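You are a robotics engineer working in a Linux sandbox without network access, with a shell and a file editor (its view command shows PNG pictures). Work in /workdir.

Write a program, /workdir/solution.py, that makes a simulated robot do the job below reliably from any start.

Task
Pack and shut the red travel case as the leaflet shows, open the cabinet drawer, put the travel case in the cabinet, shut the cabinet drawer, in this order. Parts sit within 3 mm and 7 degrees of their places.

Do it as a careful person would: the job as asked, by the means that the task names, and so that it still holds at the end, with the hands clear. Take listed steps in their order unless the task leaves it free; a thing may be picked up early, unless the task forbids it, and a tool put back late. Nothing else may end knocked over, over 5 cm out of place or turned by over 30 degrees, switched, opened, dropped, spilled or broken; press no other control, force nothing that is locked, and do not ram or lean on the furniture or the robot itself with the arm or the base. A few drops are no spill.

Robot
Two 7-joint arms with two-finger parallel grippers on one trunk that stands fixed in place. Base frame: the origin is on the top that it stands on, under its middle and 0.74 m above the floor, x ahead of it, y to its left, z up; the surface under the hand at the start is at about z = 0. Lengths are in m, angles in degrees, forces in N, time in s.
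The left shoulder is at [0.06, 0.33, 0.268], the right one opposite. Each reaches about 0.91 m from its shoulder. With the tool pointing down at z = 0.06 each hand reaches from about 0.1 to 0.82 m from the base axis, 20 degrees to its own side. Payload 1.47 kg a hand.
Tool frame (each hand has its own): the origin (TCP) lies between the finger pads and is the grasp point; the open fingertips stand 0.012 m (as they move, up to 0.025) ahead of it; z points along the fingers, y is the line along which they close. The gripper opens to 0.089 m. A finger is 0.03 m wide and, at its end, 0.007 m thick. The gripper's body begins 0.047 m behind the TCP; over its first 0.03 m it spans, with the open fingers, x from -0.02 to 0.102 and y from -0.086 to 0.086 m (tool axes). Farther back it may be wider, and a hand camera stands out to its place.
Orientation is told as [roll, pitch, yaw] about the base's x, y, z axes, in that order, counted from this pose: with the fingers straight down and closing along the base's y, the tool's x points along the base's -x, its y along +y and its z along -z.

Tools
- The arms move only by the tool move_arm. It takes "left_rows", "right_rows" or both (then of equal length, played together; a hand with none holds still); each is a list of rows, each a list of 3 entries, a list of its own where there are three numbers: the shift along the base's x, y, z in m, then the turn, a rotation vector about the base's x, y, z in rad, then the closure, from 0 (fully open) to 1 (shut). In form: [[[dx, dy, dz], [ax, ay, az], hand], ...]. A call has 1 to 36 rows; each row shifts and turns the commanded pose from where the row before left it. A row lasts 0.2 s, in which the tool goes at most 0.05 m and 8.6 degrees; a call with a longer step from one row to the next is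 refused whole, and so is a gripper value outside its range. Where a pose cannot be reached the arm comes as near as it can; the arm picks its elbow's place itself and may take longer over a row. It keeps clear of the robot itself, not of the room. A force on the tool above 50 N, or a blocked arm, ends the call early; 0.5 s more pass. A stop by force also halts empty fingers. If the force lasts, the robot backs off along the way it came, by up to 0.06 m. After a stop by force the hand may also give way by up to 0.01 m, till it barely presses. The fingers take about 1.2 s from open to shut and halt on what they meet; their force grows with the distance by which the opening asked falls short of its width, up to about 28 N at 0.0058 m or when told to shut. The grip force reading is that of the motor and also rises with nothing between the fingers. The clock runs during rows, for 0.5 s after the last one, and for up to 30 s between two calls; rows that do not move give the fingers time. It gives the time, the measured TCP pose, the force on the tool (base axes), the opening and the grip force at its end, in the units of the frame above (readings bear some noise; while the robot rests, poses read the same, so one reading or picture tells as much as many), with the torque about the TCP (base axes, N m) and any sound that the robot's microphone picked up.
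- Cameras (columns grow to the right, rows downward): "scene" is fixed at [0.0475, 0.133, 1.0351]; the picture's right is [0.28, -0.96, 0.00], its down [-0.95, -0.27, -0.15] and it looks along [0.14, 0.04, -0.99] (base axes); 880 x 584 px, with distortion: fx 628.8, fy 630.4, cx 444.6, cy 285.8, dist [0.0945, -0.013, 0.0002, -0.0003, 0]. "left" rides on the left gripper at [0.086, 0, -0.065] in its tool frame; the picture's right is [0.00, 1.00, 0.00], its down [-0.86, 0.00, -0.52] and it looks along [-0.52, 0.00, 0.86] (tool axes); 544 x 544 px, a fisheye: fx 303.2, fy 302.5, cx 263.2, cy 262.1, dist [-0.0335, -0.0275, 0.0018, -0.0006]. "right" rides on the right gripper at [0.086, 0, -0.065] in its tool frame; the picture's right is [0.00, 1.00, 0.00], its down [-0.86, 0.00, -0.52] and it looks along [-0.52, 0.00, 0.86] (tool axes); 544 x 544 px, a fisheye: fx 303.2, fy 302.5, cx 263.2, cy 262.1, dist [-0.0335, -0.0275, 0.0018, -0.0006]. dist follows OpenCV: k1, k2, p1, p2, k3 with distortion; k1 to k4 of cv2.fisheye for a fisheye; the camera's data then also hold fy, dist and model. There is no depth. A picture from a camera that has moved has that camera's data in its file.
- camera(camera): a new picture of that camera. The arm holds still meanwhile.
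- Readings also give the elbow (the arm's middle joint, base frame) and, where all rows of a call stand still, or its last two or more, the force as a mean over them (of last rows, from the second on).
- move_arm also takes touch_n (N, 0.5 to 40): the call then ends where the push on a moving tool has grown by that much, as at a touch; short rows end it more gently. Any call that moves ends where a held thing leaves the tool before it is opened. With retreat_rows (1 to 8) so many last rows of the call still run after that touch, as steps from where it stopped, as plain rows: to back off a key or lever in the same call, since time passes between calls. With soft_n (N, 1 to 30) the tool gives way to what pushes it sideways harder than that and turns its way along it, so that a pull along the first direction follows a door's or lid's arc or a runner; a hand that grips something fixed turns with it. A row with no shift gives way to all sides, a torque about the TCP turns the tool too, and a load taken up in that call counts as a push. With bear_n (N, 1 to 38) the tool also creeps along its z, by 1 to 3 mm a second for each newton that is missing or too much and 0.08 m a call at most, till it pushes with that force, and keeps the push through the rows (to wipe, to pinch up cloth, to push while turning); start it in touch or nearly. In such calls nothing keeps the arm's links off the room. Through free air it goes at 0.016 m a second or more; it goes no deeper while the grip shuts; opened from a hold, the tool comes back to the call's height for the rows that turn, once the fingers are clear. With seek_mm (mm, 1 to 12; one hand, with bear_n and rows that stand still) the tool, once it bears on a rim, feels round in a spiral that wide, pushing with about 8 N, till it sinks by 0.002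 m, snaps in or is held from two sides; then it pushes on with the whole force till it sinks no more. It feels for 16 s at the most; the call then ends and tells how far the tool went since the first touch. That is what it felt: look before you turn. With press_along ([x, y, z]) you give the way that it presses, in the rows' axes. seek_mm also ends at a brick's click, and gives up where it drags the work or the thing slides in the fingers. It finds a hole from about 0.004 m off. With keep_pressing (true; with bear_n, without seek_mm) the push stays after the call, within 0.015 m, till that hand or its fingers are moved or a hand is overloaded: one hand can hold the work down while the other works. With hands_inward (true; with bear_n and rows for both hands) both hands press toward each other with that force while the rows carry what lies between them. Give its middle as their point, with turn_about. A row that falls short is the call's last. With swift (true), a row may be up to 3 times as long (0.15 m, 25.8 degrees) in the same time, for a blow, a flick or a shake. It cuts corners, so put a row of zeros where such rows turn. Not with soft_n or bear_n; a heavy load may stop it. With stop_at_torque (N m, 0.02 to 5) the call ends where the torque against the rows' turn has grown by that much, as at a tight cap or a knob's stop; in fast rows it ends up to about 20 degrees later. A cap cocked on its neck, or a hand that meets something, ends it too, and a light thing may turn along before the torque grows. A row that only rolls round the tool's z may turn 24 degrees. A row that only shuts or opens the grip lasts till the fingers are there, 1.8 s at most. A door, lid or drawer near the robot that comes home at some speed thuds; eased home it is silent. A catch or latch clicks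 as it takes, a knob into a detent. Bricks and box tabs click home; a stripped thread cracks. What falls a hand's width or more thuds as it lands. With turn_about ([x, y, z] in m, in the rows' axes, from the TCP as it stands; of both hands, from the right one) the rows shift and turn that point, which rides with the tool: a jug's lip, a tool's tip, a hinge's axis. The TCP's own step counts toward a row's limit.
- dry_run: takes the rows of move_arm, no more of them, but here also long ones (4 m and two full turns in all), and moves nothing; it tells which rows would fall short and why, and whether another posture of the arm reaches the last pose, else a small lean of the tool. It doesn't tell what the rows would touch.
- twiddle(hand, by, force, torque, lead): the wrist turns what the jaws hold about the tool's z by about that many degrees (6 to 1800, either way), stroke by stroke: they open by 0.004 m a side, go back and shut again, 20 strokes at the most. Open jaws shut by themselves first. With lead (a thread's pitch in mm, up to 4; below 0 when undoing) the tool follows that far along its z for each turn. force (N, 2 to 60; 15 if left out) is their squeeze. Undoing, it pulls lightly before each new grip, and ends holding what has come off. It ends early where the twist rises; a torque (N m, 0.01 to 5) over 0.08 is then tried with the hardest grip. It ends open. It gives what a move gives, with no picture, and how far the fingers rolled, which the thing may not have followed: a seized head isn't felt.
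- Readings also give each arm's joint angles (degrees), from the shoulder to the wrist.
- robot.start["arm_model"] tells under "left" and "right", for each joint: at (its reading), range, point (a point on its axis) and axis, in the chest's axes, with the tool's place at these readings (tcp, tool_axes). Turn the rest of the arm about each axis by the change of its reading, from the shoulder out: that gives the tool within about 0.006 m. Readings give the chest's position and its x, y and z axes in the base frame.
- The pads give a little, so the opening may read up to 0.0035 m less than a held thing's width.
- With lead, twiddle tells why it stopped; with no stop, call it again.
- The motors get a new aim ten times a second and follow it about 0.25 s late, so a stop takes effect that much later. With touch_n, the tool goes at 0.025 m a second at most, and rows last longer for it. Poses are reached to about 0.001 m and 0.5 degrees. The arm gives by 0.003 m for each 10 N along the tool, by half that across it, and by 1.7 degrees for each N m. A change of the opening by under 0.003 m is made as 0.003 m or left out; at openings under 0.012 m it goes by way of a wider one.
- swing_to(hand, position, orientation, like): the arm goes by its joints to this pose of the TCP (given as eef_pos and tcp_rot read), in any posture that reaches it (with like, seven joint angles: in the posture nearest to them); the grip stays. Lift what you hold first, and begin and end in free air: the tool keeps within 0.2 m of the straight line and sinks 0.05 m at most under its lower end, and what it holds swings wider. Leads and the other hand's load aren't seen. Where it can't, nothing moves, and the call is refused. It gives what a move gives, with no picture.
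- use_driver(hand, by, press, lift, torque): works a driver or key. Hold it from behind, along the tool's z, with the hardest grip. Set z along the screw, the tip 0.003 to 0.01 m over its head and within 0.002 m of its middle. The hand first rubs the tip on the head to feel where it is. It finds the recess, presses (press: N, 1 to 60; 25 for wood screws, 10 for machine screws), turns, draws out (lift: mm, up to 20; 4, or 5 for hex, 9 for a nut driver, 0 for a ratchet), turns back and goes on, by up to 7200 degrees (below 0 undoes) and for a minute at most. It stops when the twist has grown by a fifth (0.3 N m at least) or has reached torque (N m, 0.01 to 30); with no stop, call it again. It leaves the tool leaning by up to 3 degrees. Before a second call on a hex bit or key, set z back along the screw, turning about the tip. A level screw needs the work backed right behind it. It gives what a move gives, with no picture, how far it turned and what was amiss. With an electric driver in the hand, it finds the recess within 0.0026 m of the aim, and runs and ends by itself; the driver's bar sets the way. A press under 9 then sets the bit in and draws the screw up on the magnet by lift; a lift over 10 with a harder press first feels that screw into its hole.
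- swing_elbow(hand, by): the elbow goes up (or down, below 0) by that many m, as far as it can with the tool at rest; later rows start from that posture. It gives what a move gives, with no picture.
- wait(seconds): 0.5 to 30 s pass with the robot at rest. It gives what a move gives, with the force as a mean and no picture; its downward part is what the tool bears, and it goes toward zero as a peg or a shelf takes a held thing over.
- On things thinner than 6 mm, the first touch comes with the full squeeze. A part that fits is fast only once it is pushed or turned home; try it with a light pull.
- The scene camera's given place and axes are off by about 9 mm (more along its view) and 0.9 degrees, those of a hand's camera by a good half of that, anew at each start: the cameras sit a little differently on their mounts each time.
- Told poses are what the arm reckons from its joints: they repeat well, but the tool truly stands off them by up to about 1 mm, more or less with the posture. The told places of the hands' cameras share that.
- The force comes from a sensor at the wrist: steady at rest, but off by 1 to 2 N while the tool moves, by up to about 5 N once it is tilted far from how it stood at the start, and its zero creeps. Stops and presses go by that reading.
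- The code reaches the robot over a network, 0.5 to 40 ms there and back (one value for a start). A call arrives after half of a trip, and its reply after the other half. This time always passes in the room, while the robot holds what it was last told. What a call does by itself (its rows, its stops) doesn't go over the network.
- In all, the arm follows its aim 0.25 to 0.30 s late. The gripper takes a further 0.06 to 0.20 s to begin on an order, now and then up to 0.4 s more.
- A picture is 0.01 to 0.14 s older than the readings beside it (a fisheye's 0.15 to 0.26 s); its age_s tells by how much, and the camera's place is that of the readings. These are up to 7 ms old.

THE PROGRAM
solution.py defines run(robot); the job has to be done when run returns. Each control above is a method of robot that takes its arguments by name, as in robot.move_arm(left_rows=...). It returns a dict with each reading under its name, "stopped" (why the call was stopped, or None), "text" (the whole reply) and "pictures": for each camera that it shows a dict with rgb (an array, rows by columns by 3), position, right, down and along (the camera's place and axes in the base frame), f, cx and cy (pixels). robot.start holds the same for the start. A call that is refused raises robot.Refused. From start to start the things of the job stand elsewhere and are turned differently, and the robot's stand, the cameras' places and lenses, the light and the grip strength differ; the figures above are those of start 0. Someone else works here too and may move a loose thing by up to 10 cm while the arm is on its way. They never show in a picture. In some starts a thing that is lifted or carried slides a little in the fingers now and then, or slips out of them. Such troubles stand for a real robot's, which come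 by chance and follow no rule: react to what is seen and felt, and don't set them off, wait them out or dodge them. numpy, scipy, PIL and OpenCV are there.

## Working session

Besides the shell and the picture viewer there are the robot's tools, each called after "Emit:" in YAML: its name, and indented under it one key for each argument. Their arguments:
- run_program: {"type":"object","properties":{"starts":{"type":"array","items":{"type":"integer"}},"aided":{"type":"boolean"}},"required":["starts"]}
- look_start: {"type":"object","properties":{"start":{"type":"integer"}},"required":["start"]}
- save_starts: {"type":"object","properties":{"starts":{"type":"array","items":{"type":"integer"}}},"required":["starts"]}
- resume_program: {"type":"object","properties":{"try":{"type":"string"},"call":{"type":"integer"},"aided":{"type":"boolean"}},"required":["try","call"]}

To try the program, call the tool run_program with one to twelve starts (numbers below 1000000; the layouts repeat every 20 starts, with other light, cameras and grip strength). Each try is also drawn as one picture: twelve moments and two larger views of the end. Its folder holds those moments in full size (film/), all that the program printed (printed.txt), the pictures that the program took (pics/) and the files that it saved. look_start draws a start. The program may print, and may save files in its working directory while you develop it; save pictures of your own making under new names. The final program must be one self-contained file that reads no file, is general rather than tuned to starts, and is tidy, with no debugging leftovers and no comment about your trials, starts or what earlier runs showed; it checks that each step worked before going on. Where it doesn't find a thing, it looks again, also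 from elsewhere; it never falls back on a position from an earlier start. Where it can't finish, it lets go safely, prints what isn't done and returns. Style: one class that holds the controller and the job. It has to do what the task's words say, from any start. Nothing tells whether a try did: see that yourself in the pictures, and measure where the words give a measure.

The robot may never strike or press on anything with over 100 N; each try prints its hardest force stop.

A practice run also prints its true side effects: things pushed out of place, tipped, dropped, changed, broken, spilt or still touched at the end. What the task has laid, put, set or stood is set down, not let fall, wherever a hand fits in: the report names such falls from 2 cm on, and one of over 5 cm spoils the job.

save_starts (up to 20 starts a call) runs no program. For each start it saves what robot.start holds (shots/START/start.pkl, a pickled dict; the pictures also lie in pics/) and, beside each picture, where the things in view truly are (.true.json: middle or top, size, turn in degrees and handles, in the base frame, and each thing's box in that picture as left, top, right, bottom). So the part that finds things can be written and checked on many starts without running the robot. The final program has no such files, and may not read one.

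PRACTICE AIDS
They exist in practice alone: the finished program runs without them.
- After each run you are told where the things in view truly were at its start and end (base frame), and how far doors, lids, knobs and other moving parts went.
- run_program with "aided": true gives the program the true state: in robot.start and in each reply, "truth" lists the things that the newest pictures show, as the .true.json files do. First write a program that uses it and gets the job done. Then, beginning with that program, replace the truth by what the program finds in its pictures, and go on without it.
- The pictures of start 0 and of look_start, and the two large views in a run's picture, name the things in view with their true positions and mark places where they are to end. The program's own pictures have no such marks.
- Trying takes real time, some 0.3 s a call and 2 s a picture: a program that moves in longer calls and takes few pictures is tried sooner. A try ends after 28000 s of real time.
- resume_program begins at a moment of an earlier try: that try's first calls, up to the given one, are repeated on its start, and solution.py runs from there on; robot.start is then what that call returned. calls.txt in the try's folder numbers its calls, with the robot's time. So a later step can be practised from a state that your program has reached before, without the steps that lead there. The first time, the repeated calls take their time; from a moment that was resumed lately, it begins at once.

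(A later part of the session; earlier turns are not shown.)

```bash
cd /workdir && sed -n 1,560p dev/e_job.py
```

```text
class Job:
    """The controller of the two arms and the steps of the job."""

    def __init__(self, robot):
        self.robot = robot
        self.readings = robot.start
        self.aim = {hand: self.pose(hand) for hand in SIDE}
        self.opening = {hand: self.gap(hand) for hand in SIDE}
        self.mount = {hand: np.zeros(6) for hand in SIDE}
        self.load = {hand: [] for hand in SIDE}  # points of what a hand holds, in its tool frame
        self.level = 0.  # the table's height as the right arm tells it
        self.things = {}  # the places of all that stands on the table
        self.homes = {}  # where things stood that had to be moved aside
        self.laid = set()  # the tools that lie in their lanes
        self.portraits = {}  # how the tools first looked on the rest
        self.lost = []  # places at which something left a hand
        self.tried = []  # places of the case at which the work on it has been taken up in vain
        self.balked = []  # hands that could not bring the case to a place
        self.setbacks = 0  # in the present step
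        self.chance = np.random.default_rng(0)

    # ------------------------------------------------------------------------------ controller

    def pose(self, hand):
        return np.r_[1000 * np.array(self.readings[hand + '_eef_pos']), self.readings[hand + '_tcp_rot'][::-1]]

    def gap(self, hand):
        return 1000 * self.readings[hand + '_finger_gap']

    def bulk(self, hand):
        """The outer corners of the fingertips and the points of what they hold, in the tool frame."""
        half, tip = self.opening[hand] / 2 + FINGER, fingertip(self.opening[hand])
        return [*product((15, -15), (half, -half), [tip]), *self.load[hand]]

    def rows(self, hand, poses, pace, turn_pace):
        rows, last = [], self.aim[hand]
        closure = float(np.clip(1 - self.opening[hand] / FULL_GAP, 0, 1))
        for pose in poses:
            shift, turn = pose[:3] - last[:3], Rotation.from_matrix(axes(pose) @ axes(last).T).as_rotvec()
            count = int(max(np.linalg.norm(shift) / pace, np.degrees(np.linalg.norm(turn)) / turn_pace)) + 1
            rows += [[(shift / count / 1000).tolist(), (turn / count).tolist(), closure]] * count
            last = pose
        return rows

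    def move(self, hand, poses, pace=45., touch=None):
        """Go through poses at so many mm a row. With touch, stop at that force and tell whether it came."""
        poses = np.atleast_2d(poses)
        rows = self.rows(hand, poses, pace, min(pace, 8.3))
        self.aim[hand] = poses[-1]
        for first in range(0, len(rows), 36):
            limits = {'touch_n': touch} if touch else {}
            reply = self.readings = self.robot.move_arm(**{hand + '_rows': rows[first:first + 36]}, **limits)
            if reply['stopped'] or 'short by' in reply['text']:
                self.aim[hand] = self.pose(hand)
                if touch and 'as much as was asked' in str(reply['stopped']):
                    return True
                if 'left the tool' in str(reply['stopped']) and len(self.load[hand]):
                    self.lose(hand)
                raise Setback(f"the {hand} arm stopped: {reply['stopped'] or 'out of reach'}")
        return False

    def trim(self, hand, tolerance=.3):
        """Take out what the tool still stands off its aim."""
        goal, pose = self.aim[hand], self.pose(hand)
        if np.linalg.norm(goal[:3] - pose[:3]) > tolerance:
            self.aim[hand] = pose
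            self.move(hand, goal)

    def shove(self, hand, pose):
        """Go level to a pose against friction, making up for what the arm gives, and ease off there."""
        for _ in range(3):
            self.move(hand, self.aim[hand] + (pose - self.pose(hand)) * [1, 1, 0, 0, 0, 0], 2)
        self.move(hand, np.r_[self.pose(hand)[:2], self.aim[hand][2:]], 3)

    def fingers(self, hand, gap):
        if gap != self.opening[hand]:
            self.opening[hand] = gap
            self.move(hand, self.aim[hand])
        return self.gap(hand)

    def reaches(self, hand, poses):
        poses = poses[np.unique(np.linspace(0, len(poses) - 1, 36).round().astype(int))]
        return 'short' not in self.robot.dry_run(**{hand + '_rows': self.rows(hand, poses, np.inf, np.inf)})['text']

    def swing(self, hand, pose, joints, twist=0.):
        """Go to a pose by the joints, with that twist in the upper arm and the last four joints near these."""
        azimuth = bearing(hand, posture(hand, pose)[0] + SHOULDER[hand])
        self.readings = self.robot.swing_to(hand=hand, like=[-SIDE[hand] * azimuth - twist, 0, twist, *joints],
                                            position=(pose[:3] / 1000).tolist(), orientation=pose[:2:-1].tolist())
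        self.aim[hand] = self.pose(hand)

    def swing_up(self, hand, x, y):
        """Rise above all things, and swing to look down from there with the arm in a plain posture."""
        with suppress(Setback):
            self.move(hand, raised(self.aim[hand], max(330 - self.aim[hand][2], 0)))
        pose = np.array([x, y, 330., 180, 15, 0])
        self.swing(hand, pose, [110, 0, 80, -SIDE[hand] * bearing(hand, pose)])

    def untwist(self, hand):
        """Undo the twist that the upper arm gathers as it moves, which would narrow its reach.
        The hand strays meanwhile, so it first rises, the higher the more twist there is."""
        joints, pose = self.readings[hand + '_joint angles'], self.aim[hand]
        if abs(joints[2]) > 45 and not len(self.load[hand]):
            free = max(hand_clearance(pose, self.things, self.bulk(hand)), 20)
            rise = max(60 - free, min(4 * abs(joints[2]) - 130, 300) - pose[2], 0)
            with suppress(Setback, self.robot.Refused):
                self.move(hand, raised(pose, rise))
                self.swing(hand, self.aim[hand], joints[3:])

    def route(self, hand, goal, then=()):
        """A way to a pose over the top of things, or None unless that and the poses to follow are in reach."""
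        ways, other, bulk = [], self.aim[OTHER[hand]], self.bulk(hand)
        worst = max(22, 18 - room(hand, self.aim[hand], self.things, bulk))
        for way, cost in routes(hand, self.aim[hand], goal):
            apart = hands_apart(way, other) - min(hands_apart(self.aim[hand], other) - 8, 25)
            lack = np.maximum(10 - np.minimum(room(hand, way, self.things, bulk), apart), 0)
            cruise = way[way[:, 2] == way[:, 2].max()]
            if lack.max() < worst and hand_clearance(cruise, self.things, bulk).min() > 1:
                ways.append((cost + lack.max() + lack.mean(), way))
        ways = [way for _, way in sorted(ways, key=lambda entry: entry[0])[:5]]
        low = [self.kept_low(hand, way) for way in ways[:3]]
        ways = ([*way, goal] for way in (low + ways if len(self.load[hand]) else ways + low))
        return next((way for way in ways if self.reaches(hand, np.array([*way, *then]))), None)

    def kept_low(self, hand, way):
        """A way that rises only where it has to."""
        low = raised(way, np.minimum(self.aim[hand][2] - way[:, 2], 0))
        count = np.cumprod(room(hand, low, self.things, self.bulk(hand)) > 4).sum()
        return [*low[:count], *way[count - 1:]] if count else way

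    def travel(self, hand, goal, then=(), pace=45.):
        """Go to a pose if there is a route, and tell whether there was."""
        way = self.route(hand, goal, then)
        if way:
            self.move(hand, way, pace)
            self.trim(hand, 1.2)
        return bool(way)

    def approach(self, hand, plans, but=(), cost=0., pace=45.):
        """Of several plans (option, step, pose), go to the start of the best one and give its index.
        After setbacks, chance has a growing say among those that have room, so that tries differ."""
        self.untwist(hand)
        plans = np.array(plans, ndmin=3)
        turn = np.array([abs(winding(hand, plan[0]) - winding(hand, self.aim[hand])).max() for plan in plans])
        margins = np.minimum(room(hand, plans, self.obstacles(*but)).min(1),
                             hand_clearance(plans[:, 0], self.obstacles(*but), self.bulk(hand)[:4], COLUMNS))
        luck = self.chance.uniform(0, 2 * max(self.setbacks - 1, 0), len(plans)) * (margins > 5)
        order = np.argsort(cost + turn / 30 - np.minimum(margins, 15) - luck)
        for index in order[margins[order] > -12][:6]:
            if self.travel(hand, plans[index, 0], plans[index, 1:], pace):
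                return index
        raise Setback(f'the {hand} arm finds no way there')

    def obstacles(self, *but):
        return {name: place for name, place in self.things.items() if name not in but}

    def park(self, hand):
        if np.linalg.norm(self.aim[hand][:3] - PARK[hand][:3]) > 20:
            self.approach(hand, PARK[hand])

    def make_way(self, hand):
        """Park the other arm for a hand's work at the drawer. If that is near the left shoulder,
        turn the shoulder ahead, which takes its housing out of the right hand's way."""
        self.park(OTHER[hand])
        free = distance(SHOULDER['left'] * [1, 1, 0], 'drawer', shifted(self.things['cabinet'], 0, -DRAWER_TRAVEL))
        if hand == 'right' and free < 110 and self.readings['left_joint angles'][0] < -20:
            self.swing('left', PARK['left'], [116, -10, 80, 8], -35)

    def touch_down(self, hand, pose):
        """Feel for a surface that the tool should meet at this pose; give the height at the touch."""
        if self.move(hand, raised(pose, 4), 5, touch=2) or not self.move(hand, raised(pose, -5), 1, touch=1.5):
            raise Setback('a surface is not where it seems')
        return self.pose(hand)[2]

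    def grasp(self, hand, pose, gap, width, play=5.):
        """Come down on a thing with the fingers at that gap, and close them on its width."""
        self.fingers(hand, gap)
        if self.move(hand, pose, 5, touch=3) and np.linalg.norm(self.aim[hand][:3] - pose[:3]) > play:
            raise Setback('the fingers met something on the way down')
        if not max(width - 4, .8) < self.fingers(hand, 0) < width + 2.5:
            self.release(hand, gap)
            raise Setback('the grip missed')

    def release(self, hand, gap, rise=40):
        self.load[hand] = []
        self.fingers(hand, gap)
        self.move(hand, raised(self.aim[hand], np.array([12, rise])), 12)

    def take_along(self, hand, name):
        """Count a thing to the hand that has grasped it, no longer to the table."""
        points = footprint(name, self.things[name])
        self.load[hand] = (points - self.aim[hand][:3]) @ axes(self.aim[hand])
        return self.things.pop(name)

    def lose(self, hand):
        self.load[hand] = []
        self.lost.append(by(self.aim[hand], [-30, 0, -20])[[0, 1, 3]])

    def let_go(self):
        """Draw the hands back, an empty one first, and set down what is held where it is."""
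        for hand in sorted(SIDE, key=lambda hand: len(self.load[hand])):
            self.aim[hand] = self.pose(hand)
            if len(self.load[hand]):
                self.move(hand, raised(self.aim[hand], 27 - self.aim[hand][2]), 4, touch=3)
                self.lose(hand)
            if self.aim[hand][2] < 200:
                self.fingers(hand, self.opening[hand] or self.gap(hand) + 8)
                self.back_off(hand)

    def back_off(self, hand):
        """Draw a hand back along its fingers and up. If the arm can't, take the roomiest steps that it can."""
        try:
            self.move(hand, withdrawal(self.aim[hand], 45), 12)
        except Setback:
            x, y, rise, lean = grid((0, 35, -35), (0, 35, -35), (10, 40), (1, .7))
            for _ in range(3):
                now = self.aim[hand]
                poses = at(now[[0, 1, 3]], x, y, now[2] + rise, 0, *np.outer(now[4:], lean))
                poses = poses[np.argsort(-room(hand, poses, self.things, self.bulk(hand)) - rise / 2)]
                self.move(hand, next((pose for pose in poses if self.reaches(hand, pose[None])), now), 12, touch=5)

    # --------------------------------------------------------------------------------- looking

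    def picture(self, hand):
        self.readings = self.robot.wait(seconds=.6)
        picture = self.robot.camera(camera=hand)['pictures'][hand]
        return make_view(picture, self.pose(hand), self.gap(hand), self.mount[hand])

    def look(self, hand, point, span):
        """A view from straight above a point, with little turning of the hand."""
        turn, pitch = grid(range(-180, 180, 20), (18, 6, 30))
        poses = by(at([*point[:2], self.aim[hand][3]], 0, 0, point[2] + span, turn, pitch), CAMERA)
        self.approach(hand, poses[:, None], cost=abs(pitch - 18) / 4)
        return self.picture(hand)

    def locate(self, hand, name, span=160, base=0.):
        """Look closely at a thing, following it if it has been moved. Gives the last view."""
        for far in (0, 1, 0, 1, 0):
            known = self.things[name]
            view = self.look(hand, [*known[:2], base + 10], span + 150 * far)
            place = self.recognise(view, name, known, 60 + 100 * far, base)
            if place is not None:
                self.things[name] = place
                if not far and np.linalg.norm(place[:2] - known[:2]) < 30:
                    return view
        self.survey([name])
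        raise Setback(f'the {name} was not where it had been')

    def recognise(self, view, name, near, reach, base=0.):
        """The place of a thing if a view shows it within a reach of a place, else None."""
        place, score = match([view], name, near, reach, 60, base)
        if score < .3:
            return None
        if name in EDGES:
            place, _ = fit(view, name, place, not view['mount'].any()) or (None, None)
        return place

    def follow_case(self, view):
        """Update the open case's place from a view, or from a new one. Gives the view that showed it."""
        place = self.recognise(view, 'case', self.things['case'], 25)
        if place is None:
            return self.locate('right', 'case')
        self.things['case'] = place
        return view

    def survey(self, names=('case', 'rest', 'cabinet', 'leaflet')):
        """Find things from high above, from more places as long as one of them is in doubt."""
        fresh = self.readings is self.robot.start
        views = [make_view(self.robot.start['pictures'][hand], self.aim[hand], self.gap(hand), self.mount[hand])
                 for hand in SIDE if fresh]
        found = {name: (None, .25) for name in names}
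        for count, (hand, x, y) in enumerate(LOOKOUTS):
            if count > 1 or not fresh:
                self.park(OTHER[hand])
            self.swing_up(hand, x, y)
            views.append(self.picture(hand))
            for name, some in product(names, (views, views[-1:])):
                sighted = match(some, name, np.array([400., 0, -90]), (600, 350), SPREADS.get(name, 180))
< truncated lines 280-292 >
...unt[hand][:] = 0
        self.locate(hand, 'case', 190)
        views, traces = [], []
        for twist, span, pitch, aside in ((260, 170, 18, 55), (260, 170, 18, -55), (180, 240, 18, 0),
                                          (100, 170, 18, 55), (100, 170, 18, -55), (150, 150, 0, 0)):
            point = np.r_[self.things['case'][:2], 10]
            turn, lean = grid((0, 20, -20, 45, -45), (0, 12, -12, 25, -25))
            poses = by(sighting(point, span, bearing(hand, point) - twist + turn, pitch + lean), [0, aside, 0])
            self.approach(hand, poses[:, None], cost=abs(turn) / 8 + abs(lean) / 4)
            views.append(self.picture(hand))
            found = fit(views[-1], 'case', match(views[-1:], 'case', self.things['case'], 20, 5)[0], 1)
            if not found:
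                raise Setback('the case does not show clearly')
            traces.append(found[1])
        place, mount, misfit = solve(views, traces, self.things['case'], self.mount[hand], 1, .5)
        if misfit > .45:
            raise Setback('the views of the case disagree')
        self.things['case'], self.mount[hand][:] = place, mount

    # ----------------------------------------------------------------------------- making room

    def tries_near(self, cases):
        return sum(remoteness(cases, place) < 40 for place in self.tried)

    def plan_table(self):
        """Places for the case and the rest at which the hands have room, moving both little and
        not carrying the case over the tools."""
        fixed, case, rest = self.obstacles('case', 'rest'), self.things['case'], self.things['rest']
        cases = np.vstack([case, spots(range(-140, -39, 10))])
        case_worth = np.minimum(packing_room(cases, fixed), 22) - 100 * (abs(wrap(cases[:, 2] + 90)) > 51)
        case_worth += np.clip(np.max([lid_room(hand, cases, fixed) for hand in SIDE], 0), 0, 20) / 3
        case_worth -= 8 * ramp(cases[:, 1], 100, 200) + 5 * self.tries_near(cases)
        case_worth[0] += 4
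        rests = np.vstack([rest, rest + grid(range(-100, 241, 20), range(-300, 161, 20), range(-60, 61, 20)).T])
        rests = rests[(picking_room(rests, fixed) > 0) | (np.arange(len(rests)) == 0)]
        slides = sweep(rest, rests)
        dragging = np.max([room('right', rest_grip(slides, end, flip), fixed).min(1)
                           for end, flip in product((1, -1), (0, 180))], 0)
        dragging = np.minimum(dragging, clearance(footprint('rest', slides[:, 1:]), fixed).min((1, 2)) + 5)
        dragging[0] = np.inf
        rest_worth = np.minimum(np.minimum(picking_room(rests, fixed), dragging), 22)
        rest_worth -= np.linalg.norm((rests - rest) * [1, 1, 3], axis=1) / 50
        rest_worth[0] += 8
        cases, case_worth = cases[case_worth > 0], case_worth[case_worth > 0]
        keep = np.argsort(-rest_worth)[:300]
        rests, rest_worth = rests[keep], rest_worth[keep]
        if not len(cases):
            raise Setback('there is no room to work at the case')
        apart = np.array([distance(footprint('case', cases), 'rest', place).min(-1) for place in rests])
        path = at(sweep(case, cases))
        passing = np.maximum([distance(path, 'rest', place).min(-1) for place in rests],
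                             distance(path, 'rest', rest).min(-1))
        worth = rest_worth[:, None] + case_worth + np.minimum(apart - 30, 0) + np.minimum(passing - 55, 0) / 4
        r, c = np.unravel_index(worth.argmax(), worth.shape)
        return cases[c], rests[r]

    def arrange(self):
        """Bring the case and the rest to where the two hands can work on them."""
        self.park('left')
        self.locate('right', 'rest', 230)
        case, rest = self.plan_table()
        if np.linalg.norm(rest - self.things['rest']) > 1:
            swept = footprint('rest', sweep(self.things['rest'], rest)).reshape(-1, 3)
            if distance(swept, 'case', self.things['case']).min() < 15:
                asides = np.vstack([case, spots(case[2:])])
                free = np.min([distance(swept, 'case', asides[:, None]).min(-1) - 10,
                               room('right', hinge_grip(asides, 5, 0), self.obstacles('case')),
                               clearance(footprint('case', asides), self.obstacles('case')).min(-1)], 0)
                self.move_case(asides[np.argmax(np.minimum(free, 15) - np.linalg.norm(asides - case, axis=1) / 50)])
            self.drag_rest(rest)
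        self.move_case(case)

    def move_case(self, goal):
        """Carry the open case by its hinge, beside the tools if it holds any."""
        for _ in range(3):
            self.locate('right', 'case')
            off = self.things['case'] - goal
            if np.linalg.norm(off[:2]) < 8 and abs(wrap(off[2])) < 5:
                return
            x, flip = grid((38,) if len(self.laid) > 2 else (5, 38, -48), (0, 180))
            here, there = hinge_grip(self.things['case'], x, flip), hinge_grip(goal, x, flip)
            plans = np.stack([raised(here, 25), here], 1)
            ending = np.minimum(room('right', there, self.obstacles('case')), 15)
            index = self.approach('right', plans, ['case'], abs(x) / 10 - ending)
            self.grasp('right', here[index], 26, 7)
            self.carry('right', 'case', goal, there[index], 15)
            self.release('right', 22)
        raise Setback('the case does not stay where it is put')

    def carry(self, hand, name, goal, pose, height):
        """Lift the grasped case, take it to a place and lower it till it stands. If the arm can't
        bring it there, take it back."""
        width, start, origin = self.gap(hand), self.aim[hand], self.take_along(hand, name)
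        hover = partial(self.approach, hand, but=['drawer', 'cabinet'], pace=25)
        try:
            self.move(hand, raised(start, 12), 5)
            hover(raised(pose, height))
            if abs(self.gap(hand) - width) > 3:
                raise Setback('the case has slipped')
            self.move(hand, raised(pose, -2), 3, touch=3)
        except Setback:
            if len(self.load[hand]):
                self.balked.append(hand)
                goal, pose = origin, start
                hover(raised(pose, height))
                self.move(hand, raised(pose, -2), 3, touch=3)
                self.release(hand, width + 8)
            raise
        finally:
            self.things[name] = goal + np.r_[self.aim[hand][:2] - pose[:2], self.aim[hand][3] - pose[3]]

    def drag_rest(self, goal):
        """Slide the rest over the table by the end of its rails."""
        for _ in range(3):
            self.locate('right', 'rest', 230)
            start = self.things['rest']
            goal = np.r_[goal[:2], start[2] + wrap(2 * (goal[2] - start[2])) / 2]
            if np.linalg.norm(start - goal) < 8:
                return
            plans = [rest_grip(sweep(start, goal), end, flip) for end, flip in product((1, -1), (0, 180))]
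            plan = plans[self.approach('right', [[raised(plan[0], 30), *plan] for plan in plans], ['rest'])]
            self.grasp('right', plan[0], 62, 41)
            self.homes.setdefault('rest', start)
            self.things['rest'] = goal
            self.move('right', plan, 5, touch=12)
            self.release('right', 55)
        raise Setback('the rest does not stay where it is put')

    # --------------------------------------------------------------------------------- packing

    def feel_level(self):
        """Touch the floor of the case, to know heights as the right arm tells them."""
        self.park('left')
        self.locate('right', 'case')
        self.fingers('right', 0)
        pose = at(self.things['case'], 35, -29, BASE_FLOOR + fingertip(0))
        self.approach('right', [raised(pose, 20), pose], ['case'])
        self.level = self.touch_down('right', pose) - pose[2]
        self.release('right', 30)

    def pack(self, tool):
        """Bring a tool from the rest under its loop. If room is short or that fails again and
        again, the case is moved, but not before a stray tool is out of the way."""
        self.park('left')
        case, rest, fixed = self.things['case'], self.things['rest'], self.obstacles('case', 'rest')
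        cramped = min(packing_room(case, fixed), picking_room(rest, fixed)) < -3 or abs(wrap(case[2] + 90)) > 65
        if cramped or self.tries_near(case) > 2:
            if self.lost and tool.name not in self.laid and picking_room(rest, fixed) > -3:
                self.pick(tool)
                self.put_on_rest(tool, tool.grip[0])
            self.arrange()
        self.tried.append(self.things['case'])
        if tool.name not in self.laid:
            self.pick(tool)
            try:
                self.lay(tool)
            finally:
                if len(self.load['right']) and tool.name not in self.laid:
                    self.put_on_rest(tool, tool.grip[0])
        self.push_home(tool)
        self.lost, self.tried = [], []

    def pick(self, tool):
        """Take a tool from its berth. One that fell is first brought back there and turned as it had
        lain: it is upside down if it looks unlike its portrait, unless its other face did more so."""
        other_face = 0
        for count in range(8):
            view, place = self.inspect(tool, .43 - .03 * count if self.lost else .33)
            if place is None or abs(wrap(place[2] - self.things['rest'][2])) > 90:
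                other_face = unlike = 0
                if not self.retrieve(tool, self.find(tool) if place is None else np.r_[place, RAIL_TOP, 0]):
                    continue
                place = shifted(self.things['rest'], 0, tool.berth)
                self.move('right', at(place, tool.grip[0], 0, 90))
            else:
                first = self.portraits.setdefault(tool.name, portrait(view, tool, place))
                unlike = unlikeness(view, tool, place, first) if self.lost or count else 0
            self.lift(tool, place)
            if self.edgewise(tool):
                self.turn_over(tool, 1)
            elif unlike > max(.1, .8 * other_face):
                self.turn_over(tool, 2)
                other_face = unlike
            else:
                return
            self.put_on_rest(tool, tool.grip[0])
        raise Setback(f'the {tool.name} does not lie as it should')

    def inspect(self, tool, least):
        """A view of a tool's berth, and the tool's place if it fits there that well, either way round."""
        for again in (False, True):
            if again:
                self.locate('right', 'rest', 230)
            berth = shifted(self.things['rest'], 0, tool.berth)
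            self.approach('right', at(berth, tool.grip[0], 0, 90))
            self.fingers('right', tool.width + 14)
            view = self.picture('right')
            (ahead, score), (behind, rival) = (match([view], tool.name, berth + [0, 0, turn], (10, 8), 10, RAIL_TOP)
                                               for turn in (0, 180))
            if max(score, rival) > least:
                return view, behind if rival > score and self.lost else ahead
        return view, None

    def lift(self, tool, place):
        """Feel for the rails beside a tool in its berth, and take it by its rear end."""
        (grip_x, grip_z), gap = tool.grip, tool.width + 14
        self.fingers('right', gap)
        pose = at(place, 28, 0, RAIL_TOP + fingertip(gap))
        self.move('right', raised(pose, 12), 15)
        rail = self.touch_down('right', pose)
        self.move('right', [raised(self.aim['right'], 1), at(place, grip_x, 0, rail + max(grip_z, 1)),
                            at(place, grip_x, 0, rail + grip_z)], 8)
        self.pinch(tool, grip_x, self.pose('right')[2] - rail + fingertip(gap))

    def pinch(self, tool, x, depth):
        """Close on a tool whose underside is that far ahead of the TCP, and raise it."""
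        if not .5 < self.fingers('right', 0) < tool.width + 2.5:
            raise Setback(f'the grip missed the {tool.name}')
        self.load['right'] = [[x + side * tool.length / 2, 0, depth] for side in (1, -1)]
        self.move('right', raised(self.aim['right'], 20), 6)

    def edgewise(self, tool):
        return self.gap('right') < (tool.width + tool.height) / 2

    def surroundings(self, tool):
        """The loops and the other tools, as boxes."""
        case, boxes = self.things['case'], []
        for other in TOOLS:
            packed = other.name in self.laid
            place = shifted(case, LOOP_X, other.lane) if packed else shifted(self.things['rest'], -1, other.berth)
            x, y, low = other.length / 2 + 3, other.width / 2 + 2.5, other.floor if packed else RAIL_TOP
            boxes += [(place, -x, x, -y, y, low, low + other.height)] * (other is not tool)
        return boxes + [(case, -28, -15.5, -54, 54, 5, 11)]

    def find(self, tool):
        """Look for a stray tool: where something left a hand, round its berth and round the case."""
        self.locate('right', 'case')
        self.fingers('right', 0)
        case, rest, known = self.things['case'], self.things['rest'], self.surroundings(tool)

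        def seek(centre, span, reach):
            points = [at(centre + [0, 0, turn], span / 4)[:3] for turn in (0, 120, 240)]
            views = [oddities(self.look('right', point, span), case, rest, known) for point in points]
            return find_stray(views, tool, centre, reach, relief(case, rest) + known, self.obstacles('case', 'rest'))

        finds = []
        for centre in [*self.lost[-1:], shifted(rest, 0, tool.berth), case, shifted(rest, -90), shifted(rest, 110)]:
            with suppress(Setback):
                finds.append(seek(centre, 190, 100))
                if finds[-1][1] > .3:
                    break
        lie, score = max(finds, key=lambda entry: entry[1], default=(None, 0))
        if score < .1:
            raise Setback(f'the {tool.name} is not to be seen')
        return seek(lie[:3], 140, 10)[0]

    def retrieve(self, tool, lie):
        """Lay a stray tool in its berth, and tell whether it lies there on its edge. One that may
        not come to be level in the hand is laid on the bare table instead, to be taken anew."""
        boxes = relief(self.things['case'], self.things['rest']) + self.surroundings(tool)
        poses, x, gap, above = map(np.array, zip(*stray_grips(tool, lie, boxes)))
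        poses, flip = raised(poses, self.level), (poses[:, 3] - lie[2]).round()
        berths = at(self.things['rest'], x, tool.berth, 45, flip)
        cost = (3 * np.clip(above, -1, 6) ** 2 * np.sign(above) + abs(x - 5) / 3 - gap / 2 + abs(poses[:, 4]) / 2
                - np.minimum(room('right', berths, self.obstacles('rest')), 15))
        index = self.approach('right', np.stack([raised(poses, 25), poses], 1), ['case', 'rest'], cost)
        pose, x, flip = poses[index], x[index], flip[index]
        self.fingers('right', gap[index])
        self.trim('right')
```

```bash
cd /workdir && cat dev/b_geo.py
```

```text
# ----------------------------------------------------------------------------------- geometry

def at(place, x=0., y=0., z=0., yaw=0., pitch=0., roll=0.):
    """Poses given in the frame of a place, in the base frame. All arguments broadcast."""
    place = np.asarray(place, float)
    cos, sin = np.cos(np.radians(place[..., 2])), np.sin(np.radians(place[..., 2]))
    return np.stack(np.broadcast_arrays(place[..., 0] + cos * x - sin * y, place[..., 1] + sin * x + cos * y,
                                        z, place[..., 2] + yaw, pitch, roll), -1)


def shifted(place, x=0., y=0., yaw=0.):
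    return at(place, x, y, 0., yaw)[..., [0, 1, 3]]


def local(place, points):
    """x and y of points in the frame of a place."""
    cos, sin = np.cos(np.radians(place[..., 2])), np.sin(np.radians(place[..., 2]))
    x, y = points[..., 0] - place[..., 0], points[..., 1] - place[..., 1]
    return cos * x + sin * y, cos * y - sin * x


def axes(pose):
    turn = Rotation.from_euler('ZYX', pose[..., 3:].reshape(-1, 3), degrees=True)
    return (turn.as_matrix() * [-1, 1, -1]).reshape(pose.shape[:-1] + (3, 3))


def by(pose, point):
    """The pose that brings this point of the tool frame to where `pose` has the TCP."""
    return np.concatenate([pose[..., :3] - axes(pose) @ np.asarray(point, float), pose[..., 3:]], -1)


def raised(pose, height):
    return pose + np.multiply.outer(height, [0, 0, 1, 0, 0, 0])


def wrap(angle):
    return (angle + 180) % 360 - 180


def remoteness(places, place):
    """How far places are from one, a degree counting as much as a millimetre."""
    return np.linalg.norm(places[..., :2] - place[:2], axis=-1) + abs(wrap(places[..., 2] - place[2]))


def ramp(value, zero, one):
    return np.clip((value - zero) / (one - zero), 0, 1)


def dot(a, b):
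    return (a * b).sum(-1)


def unit(vector):
    return vector / (np.linalg.norm(vector, axis=-1, keepdims=True) + 1e-9)


def grid(*values):
    """All combinations of the values, one array for each argument."""
    return np.array(list(product(*values)), float).T


def fingertip(gap):
    """How far the fingertips stand ahead of the TCP."""
    return 25.2 - (gap - 18) ** 2 / 390


def footprint(name, place):
    """Points on the table around a thing."""
    half, y0, y1, _ = SOLIDS[name][0]
    x, y = grid(np.linspace(-half, half, 4), np.linspace(y0, y1, 4))
    return at(np.asarray(place)[..., None, :], x, y)[..., :3]


def distance(points, name, place):
    """From points to a thing; below zero inside it."""
    x, y = local(place, points)
    z = points[..., 2] + 0 * x
    if name == 'leaflet':
        return np.max([abs(x) - 210, z - 265, .47 * z - .88 * (y + 97)], 0)
    sides = np.array([[abs(x) - half, np.maximum(y0 - y, y - y1), z - top] for half, y0, y1, top in SOLIDS[name]])
    return (np.linalg.norm(np.maximum(sides, 0), axis=1) + np.minimum(sides.max(1), 0)).min(0)


def clearance(points, things, columns=COLUMNS):
    """From points to the nearest of these things and the robot's columns."""
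    shoulder = 15 * ramp(points[..., 2], 110, 150)
    return np.min([np.hypot(points[..., 0] - x, points[..., 1] - y) - radius - shoulder for x, y, radius in columns]
                  + [distance(points, name, place) for name, place in things.items()], 0)


def relief(case, rest):
    """What a dropped tool can come to lie on, as boxes (place, x0, x1, y0, y1, low, high)."""
    return ([(case, -70, 70, -57, 0, 0, BASE_FLOOR), (case, -70, 70, 0, 57, 0, LID_FLOOR)]
            + [(case, x - 2, x + 2, -56, 56, 0, RIM) for x in (-68.5, 68.5)]
            + [(case, -69, 69, y - half, y + half, 0, RIM) for y, half in ((-55.5, 2), (0, 3), (55.5, 2))]
            + [(rest, -40, 40, -100, 100, 0, 6)]
            + [(rest, x - 3, x + 3, -100, 100, 0, RAIL_TOP) for x in (-17.5, 17.5)])


def ground(points, boxes):
    """The height of what lies under points."""
    heights = []
    for place, x0, x1, y0, y1, _, high in boxes:
        x, y = local(place, points)
        heights.append(high * ((x0 < x) & (x < x1) & (y0 < y) & (y < y1)))
    return np.max(heights, 0)


def settled(places, length, boxes):
    """The height of the middle and the rise per mm of rods (x, y, yaw, point of balance) that lie on boxes."""
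    x, balance = np.linspace(2, length / 2, 11), places[:, 3:]
    before, behind = (ground(at(places[:, None], np.clip(balance + side * x, -length / 2, length / 2)), boxes)
                      for side in (-1, 1))
    rise = (behind[:, None] - before[..., None]) / (x + x[:, None])
    height = (before[..., None] + rise * x[:, None]).reshape(len(places), -1)
    rise = rise.reshape(height.shape)[np.arange(len(places)), height.argmax(1)]
    return height.max(1) - rise * balance[:, 0], rise


def hand_balls(pose, load=()):
    """Centres and radii of balls that cover a hand and the points that it holds (tool frame)."""
    balls = np.array([*HAND_BALLS, *([*point, 0] for point in load)])
    return pose[..., None, :3] + np.einsum('...ij,kj->...ki', axes(pose), balls[:, :3]), balls[:, 3]


def hand_clearance(pose, things, load=(), columns=()):
    """From a hand to the nearest thing or column."""
    centres, radii = hand_balls(pose, load)
    return (clearance(centres, things, columns) - radii).min(-1)


def hands_apart(poses, other):
    (centres, radii), (others, _) = hand_balls(poses), hand_balls(other)
    return (np.linalg.norm(centres[..., None, :] - others, axis=-1) - radii[:, None] - radii).min((-1, -2))


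def posture(hand, pose):
    """With the elbow up: the wrist from the shoulder, the wrist's bend, and the last joint's angle."""
    frame = axes(pose)
    ahead = frame[..., 2]
    flange = pose[..., :3] - 246.7 * ahead - SHOULDER[hand]
    forearm = flange * [1, 1, 0]
    for _ in range(5):
        outward = unit(forearm - dot(forearm, ahead)[..., None] * ahead)
        wrist = flange - 76 * outward
        span = np.linalg.norm(wrist, axis=-1, keepdims=True)
        rise = np.arcsin(unit(wrist)[..., 2:]) + np.arccos(np.clip((span ** 2 - 34786) / (595.4 * span), -1, 1))
        elbow = 297.7 * (np.cos(rise) * unit(wrist * [1, 1, 0]) + np.sin(rise) * [0, 0, 1])
        forearm = unit(wrist - elbow) - [0, 0, .2]
    bend = np.arccos(np.clip(dot(unit(forearm), ahead), -1, 1))
    twist = np.arctan2(-dot(outward, frame[..., 1]), dot(outward, frame[..., 0]))
    return wrist, np.degrees(bend), np.degrees(twist)


def room(hand, pose, things, load=()):
    """The least margin of a pose to the arm's limits, to the rest of the robot and to things."""
    wrist, bend, twist = posture(hand, pose)
    span = np.linalg.norm(wrist, axis=-1)
    columns = COLUMNS + [(*SHOULDER[OTHER[hand]][:2], 77)]
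    return np.min([span - 140, 635 - span, 2 * (bend - 10), 2 * (165 - bend), 2 * (172 - abs(twist)),
                   hand_clearance(pose, things, load, columns),
                   clearance(wrist + SHOULDER[hand], things, columns) - 52], 0)


def bearing(hand, points):
    return np.degrees(np.arctan2(points[..., 1] - SHOULDER[hand][1], points[..., 0] - SHOULDER[hand][0]))


def winding(hand, pose):
    """A pose's angles with the yaw told from the shoulder, on the branch that the last joint takes."""
    twist = posture(hand, pose)[2]
    return np.r_[twist + wrap(bearing(hand, pose) - pose[3] - 180 - twist), pose[4:]]


def routes(hand, start, goal):
    """Ways that rise from one pose, go level and sink to another, with their costs: dearer if they
    go higher or lower than the higher end, are bowed, or turn first or last instead of on the way."""
    first, last = winding(hand, start), winding(hand, goal)
    way = goal[:2] - start[:2]
    steps = np.linspace(0, 1, int(max(np.linalg.norm(way) / 40, abs(last - first).max() / 7.5)) + 2)[:, None]
    timings = [(steps, steps, 0), (np.vstack([0 * steps, steps]), np.vstack([steps, 1 + 0 * steps]), 2),
               (np.vstack([steps, 1 + 0 * steps]), np.vstack([0 * steps, steps]), 2)]
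    low, high = sorted((start[2], goal[2]))
    heights = np.r_[high + np.array([0, 15, 35, 70, 120, 190, 270]), np.arange(low, high - 30, 50)]
    for height, bow, (gone, turned, cost) in product(heights, (0, 100, -100), timings):
        points = start[:2] + gone * way + bow * np.sin(np.pi * gone) * unit(way[::-1] * [-1, 1])
        angles = first + turned * (last - first)
        angles[:, 0] = bearing(hand, points) - angles[:, 0] - 180
        up, down = (raised(end, np.arange(45, height - end[2], 45)) for end in (start, goal))
        yield (np.vstack([up, np.c_[points, np.full(len(points), height), angles], down[::-1]]),
               cost + abs(height - high) / 40 + abs(bow) / 30)
```

```bash
cd /workdir && sed -n 561,1064p dev/e_job.py | head -260
```

```text
        self.move('right', raised(pose, -1.5), 1.5, touch=2)
        self.lost.append(lie[:3])
        if self.fingers('right', 0) < .5:
            self.fingers('right', gap[index])
            return self.work_free(tool, lie, boxes, above[index])
        self.pinch(tool, -x if flip else x, self.pose('right')[2] - self.level - lie[3])
        if lie[4] or pose[4] or lie[3] not in (0, RAIL_TOP):
            return self.put_on_table(x, flip)
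        edgewise = self.edgewise(tool)
        self.put_on_rest(tool, x, flip)
        return edgewise

    def work_free(self, tool, lie, boxes, above):
        """Move a stray tool sideways, away from what lies too close beside it for a finger: with
        the open fingers round it if it stands out enough, else by dragging it."""
        x, y = grid(np.linspace(-.4, .4, 9) * tool.length, range(4, 25, 2))
        side = min((1, -1), key=lambda side: ground(at(lie, x, side * y), boxes).mean())
        if above < tool.height - 1:
            self.move('right', raised(self.aim['right'], .3) + at(lie, 0, 15 * side) - at(lie), 2, touch=3)
        self.release('right', self.opening['right'])
        case = self.things['case']
        if above >= tool.height - 1 and distance(at(lie), 'case', case) < 0:
            inside = np.r_[local(case, lie), wrap(lie[2] - case[2])]
            self.drag(tool._replace(floor=lie[3]), inside, *shifted(inside * [0, 0, 1], 0, 16 * side)[:2])

    def put_on_table(self, x, flip):
        """Lay the tool that is held at that x on a free spot nearby."""
        places = spots((-60, -90, -120))
        poses = at(places, x, 0, fingertip(0) + self.level, flip)
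        free = np.minimum(clearance(footprint('shut case', places), self.things).min(-1),
                          room('right', poses, self.things))
        cost = np.linalg.norm(places[:, :2] - self.aim['right'][:2], axis=1) / 20 - np.minimum(free, 25)
        index = self.approach('right', np.stack([raised(poses, 30), poses], 1), cost=cost, pace=30)
        self.move('right', poses[index], 2, touch=6)
        self.release('right', self.gap('right') + 14)
        self.lost.append(places[index])

    def turn_over(self, tool, quarters):
        """Turn the held tool about its length: the left hand takes it end on and spins it between
        the right hand's open fingers, a quarter turn at a time."""
        ends = np.array(self.load['right'])
        point = max(tool.grip[0] - 6, 21), 0, ends[0, 2] - (tool.width if self.edgewise(tool) else tool.height) / 2
        holds = grid(range(240, 361, 40), range(-160, 41, 40), (120, 170), (-75, -90, -105), [45], [0]).T
        takes = np.array([spindle(hold, point) for hold in holds])
        margins = np.minimum(room('left', takes, self.things).min(1), room('right', holds, self.things))
        index = self.approach('right', holds[:, None], cost=holds[:, 2] / 5 - np.minimum(margins, 55), pace=30)
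        before, take, spun = takes[index]
        self.fingers('left', 24)
        self.approach('left', takes[index])
        self.move('left', take, 10)
        self.trim('left')
        ends[:, 2] = PINCH + tool.height / 2
        for _ in range(quarters):
            self.take_over('left', ends)
            self.move('left', spun)
            self.move('right', by(holds[index], [0, 0, PINCH - point[2]]))
            self.take_over('right', ends)
            self.move('left', take)
        self.move('left', before, 15)
        self.park('left')

    def take_over(self, hand, load):
        if self.fingers(hand, 0) < .5:
            raise Setback(f'the {hand} hand missed the tool')
        self.load = {hand: load, OTHER[hand]: []}
        self.fingers(OTHER[hand], 24)

    def put_on_rest(self, tool, x, flip=0):
        """Lay the tool that is held at that x in its berth."""
        pose = at(self.things['rest'], x, tool.berth, RAIL_TOP + self.level + self.load['right'][0][2], flip)
        self.approach('right', [raised(pose, 20), pose], ['rest'], pace=30)
        self.move('right', raised(pose, -1), 3, touch=2)
        self.release('right', self.gap('right') + 12)

    def tip_in_hand(self, view, tool):
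        """The underside of the held tool's tip, in the tool frame."""
        pose, depth = self.pose('right'), self.load['right'][0][2]
        held = np.r_[pose[:2], pose[3]]
        place, score = match([on_red(view)], tool.name, shifted(held, -tool.grip[0]), (8, 2), 0, pose[2] - depth)
        if score < .2 or self.gap('right') < max(tool.width - 4, .8):
            raise Setback(f'the {tool.name} is not in the hand as it should be')
        x, y = local(held, shifted(place, -tool.length / 2))
        return np.array([-x, y, depth])

    def lay(self, tool):
        """Slide the tip of the held tool into its loop and let it lie on the case's floor."""
        self.approach('right', at(self.things['case'], 68, -28.8, 64), pace=35)
        known, view = self.things['case'], self.picture('right')
        if self.follow_case(view) is not view or remoteness(self.things['case'], known) > 10:
            raise Setback('the case has been moved')
        tip, case, floor = self.tip_in_hand(view, tool), self.things['case'], tool.floor + self.level
        depth, first, last, skew = tool.feed

        def tip_at(inside, z, pitch=first, yaw=.7 * skew):
            return by(at(case, LOOP_MOUTH - inside, tool.lane, z, yaw, pitch), tip)

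        if self.move('right', [tip_at(-3, RIM + 7), tip_at(-3, floor + 4)], 10, touch=6):
            raise Setback(f'the {tool.name} met something on the way down')
        place, score = match([self.picture('right')], 'case', case, 25, 10)
        if score < .2 or remoteness(place, case) > 4.5:
            raise Setback('the case has been moved')
        self.laid.add(tool.name)
        self.trim('right')
        if self.move('right', tip_at(-3, floor - 1), 1, touch=1.5):
            floor += max(self.aim['right'][2] - tip_at(-3, floor + .5)[2], 0)  # the tip may have sagged
        if self.move('right', [tip_at(min(depth, 14), floor - .5), tip_at(depth, floor - .3, last, skew)], 2, touch=5):
            self.move('right', raised(self.aim['right'], .5))
        self.release('right', max(12, tool.width + 3.5))

    def lie_of(self, tool):
        """Look where a tool lies in or near its lane, in the case's frame. One on top of its loop
        counts as a stray only when it is so far up that fingers can take it above the walls."""
        lane = shifted(self.things['case'], -5, tool.lane)
        view = self.follow_case(self.look('right', [*lane[:2], 10], 150))
        case = self.things['case']
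        lining = at(case, *grid(np.linspace(-66, 66, 5), np.sign(tool.lane) * np.array([4, 53.5]), [RIM]))
        loop = at(case, *grid((-27.5, -16), tool.lane + np.array([-9, 9]), (tool.floor, tool.floor + tool.height + 2)))
        inside = masked(on_red(view), covered(view, lining[:, :3]) * (1 - covered(view, loop[:, :3])))
        place, score = match([inside], tool.name, shifted(case, 0, tool.lane), (34, 5), 10, tool.floor)
        lie = np.r_[local(case, place), wrap(place[2] - case[2])]
        if score < .2 or lie[0] < LOOP_X + 7 and over_loop(view, case, tool, lie):
            self.laid.remove(tool.name)
            self.lost.append(lane)
            raise Setback(f'the {tool.name} is not in its lane')
        return lie

    def push_home(self, tool):
        """Push a laid tool through its loop till it is seen to be in its place. The pushes aim
        a little short, since a tool is hard to bring back."""
        goal, before = LOOP_X + tool.heel[0], np.inf
        for count in range(10):
            lie = self.lie_of(tool)
            left, skewed = lie[0] - LOOP_X, abs(lie[2]) > 4.6
            if left < 1.1 + .15 * count and np.hypot(left, lie[1] - tool.lane) < 1.85 + .07 * count and not skewed:
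                return
            if abs(left) < 6 and (count and left < 0 or abs(before - left) < 2):
                goal -= left - .7
            before = left
            (tip_x, tip_y, _), (heel_x, heel_y, _) = shifted(lie, np.array([-tool.length / 2, tool.heel[0]]))
            if tip_x > LOOP_MOUTH - 2 and abs(tip_y - tool.lane) > 3:
                self.drag(tool, lie, 2 if heel_x < 50 else 0, tool.lane - tip_y)
            elif left < 3 * skewed or heel_x > 58:
                self.drag(tool, lie, 1.5 + 3 * skewed - left if left < 3 else -15, tool.lane - heel_y)
            else:
                self.push(tool, lie, goal)
        raise Setback(f'the {tool.name} does not go into its place')

    @contextmanager
    def case_held(self, forward):
        """Have the left hand bear on the case: on its front rims against a forward push, else
        on the floor behind them, between the lanes."""
        over = holder(self.things['case'], -72 if forward else -49.5, 25)
        away = by(over, [0, 0, 45])
        self.fingers('left', 58 if forward else 34)
        self.approach('left', [away, over], ['case'])
        self.move('left', over, 15)
        if not self.move('left', raised(over, -19), 1.5, touch=3):
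            raise Setback('the left hand missed the case')
        self.move('left', raised(self.aim['left'], -3))
        yield
        self.move('left', [over, away], 12)
        self.park('left')

    def push(self, tool, lie, goal):
        """Push a tool's rear end to a goal with the back of a finger, steering it onto the middle
        of its lane. A rear end close to the wall is started with the other finger outside the wall."""
        heel_x, heel_y, _ = shifted(lie, tool.heel[0])
        gap, goal = (0, goal) if heel_x < 50 else (24, 42)
        start = heel_x + min(((53.4 if gap == 0 else 60.4) - heel_x) / 2, 5)
        steer = np.clip(1.45 * (tool.lane - heel_y), -9, 9)
        y = np.sign(tool.lane) * np.clip(abs(tool.lane) - 4, 21 + abs(steer) / 2, 36 - abs(steer) / 2)
        z = tool.floor + tool.heel[1] + self.level + fingertip(gap)
        xs = np.array([start, start, heel_x, (heel_x + 3 * goal) / 4, goal]) + FINGER + gap / 2
        plans = np.array([at(self.things['case'], xs, y + steer * np.array([-.5, -.5, -.5, .5, .5]),
                             z + np.array([15, 0, 0, 0, 0]), yaw) for yaw in (-90, 90)])
        plan = plans[self.approach('right', plans, ['case'])]
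        ahead = unit(plan[2] - plan[1])
        self.fingers('right', gap)
        with self.case_held(True):
            case, _ = fit(self.picture('right'), 'case', self.things['case']) or (self.things['case'], None)
            plan[:, :2] += (shifted(case, heel_x, y) - shifted(self.things['case'], heel_x, y))[:2]
            self.things['case'] = case
            self.move('right', plan[0], 5)
            self.trim('right')
            for _ in range(4):
                if not self.move('right', plan[1], 2, touch=2):
                    break
                plan[2:, 2] = self.aim['right'][2] + .4
                if plan[2, 2] < z + tool.height + .5:
                    break
                plan[1] += 1.2 * ahead
                plan[2:, 2] = z
                self.move('right', [raised(self.aim['right'], 2), raised(plan[1], 11)], 4)
            self.move('right', plan[2:], 2, touch=8)
            back = self.aim['right'] - 2 * ahead
            self.move('right', [back, raised(back, 25)], 12)

    def drag(self, tool, lie, way, aside):
        """Slide a tool along its lane and across it, with an edge of the fingertips pressed on its back."""
        x, y, _ = shifted(lie, np.clip(55 - lie[0], 0, tool.heel[0] - 5))
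        path = np.array([x, y, tool.floor + tool.height + self.level]) + [[0, 0, 15], [0, 0, 0], [way, aside, 0]]
        turn, lean = grid((0, 20, -20, 35, -35), (25, 15))[..., None]
        plans = by(at(self.things['case'], *path.T, 180 + turn, -lean), [14, 0, fingertip(0)])
        plan = plans[self.approach('right', plans, ['case'], (abs(turn) / 5 - lean / 2)[:, 0])]
        self.fingers('right', 0)
        with self.case_held(way < 0):
            self.trim('right')
            plan[1:, 2] = self.touch_down('right', plan[1]) - 5
            self.move('right', plan[1], 2)
            self.shove('right', plan[2])
            self.move('right', raised(self.aim['right'], np.array([6, 25])), 8)

    def check_packing(self):
        """Look at each tool once more, and see to any that has shifted since it was packed."""
        self.park('left')
        for tool in TOOLS:
            x, y, yaw = self.lie_of(tool) if tool.name in self.laid else np.full(3, np.inf)
            if np.hypot(x - LOOP_X, y - tool.lane) > 2.5 or abs(yaw) > 6:
                self.pack(tool)
        self.lost.clear()

    # --------------------------------------------------------------------------------- the lid

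    def shut_case(self):
        """Swing the lid over and press it home, till the case is seen and felt to be shut."""
        hand = 'right'
        for _ in range(4):
            seen = self.sight_case(hand)
            if seen == 'case':
                if self.lost or self.tried:
                    self.check_packing()
                hand = self.make_room_for_lid()
                self.raise_lid(hand)
            elif seen and self.press_lid(hand):
                return
            self.lower_lid(hand)
        raise Setback('the lid does not shut')

    def sight_case(self, hand):
        """Look at the case and keep it under the name of the state that it is seen in. Gives that
        name, or None if it looks neither open nor shut, as when its lid stands."""
        self.park(OTHER[hand])
        state = 'case' if 'case' in self.things else 'shut case'
        hinge = shifted(self.things[state], 0, HALF * (state == 'shut case'))
        for span, reach in ((220, 60), (340, 170)):
            view = self.look(hand, at(hinge, 0, -15, 10)[:3], span)
            for name, place in (('case', hinge), ('shut case', shifted(hinge, 0, -HALF))):
                place = self.recognise(view, name, place, reach)
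                if place is not None:
                    self.things = {**self.obstacles('case', 'shut case'), name: place}
                    return name
        if state == 'case':
            raise Setback('the case is not to be seen')

    def make_room_for_lid(self):
        """Move the case unless a hand has good room to swing its lid, and that has not failed there
        again and again. Gives the hand that is to do it."""
        others, case = self.obstacles('case'), self.things['case']
        cases = np.vstack([case, spots(range(-180, 180, 15))])
        free = np.minimum(clearance(footprint('case', cases), others).min(-1) - 10,
```

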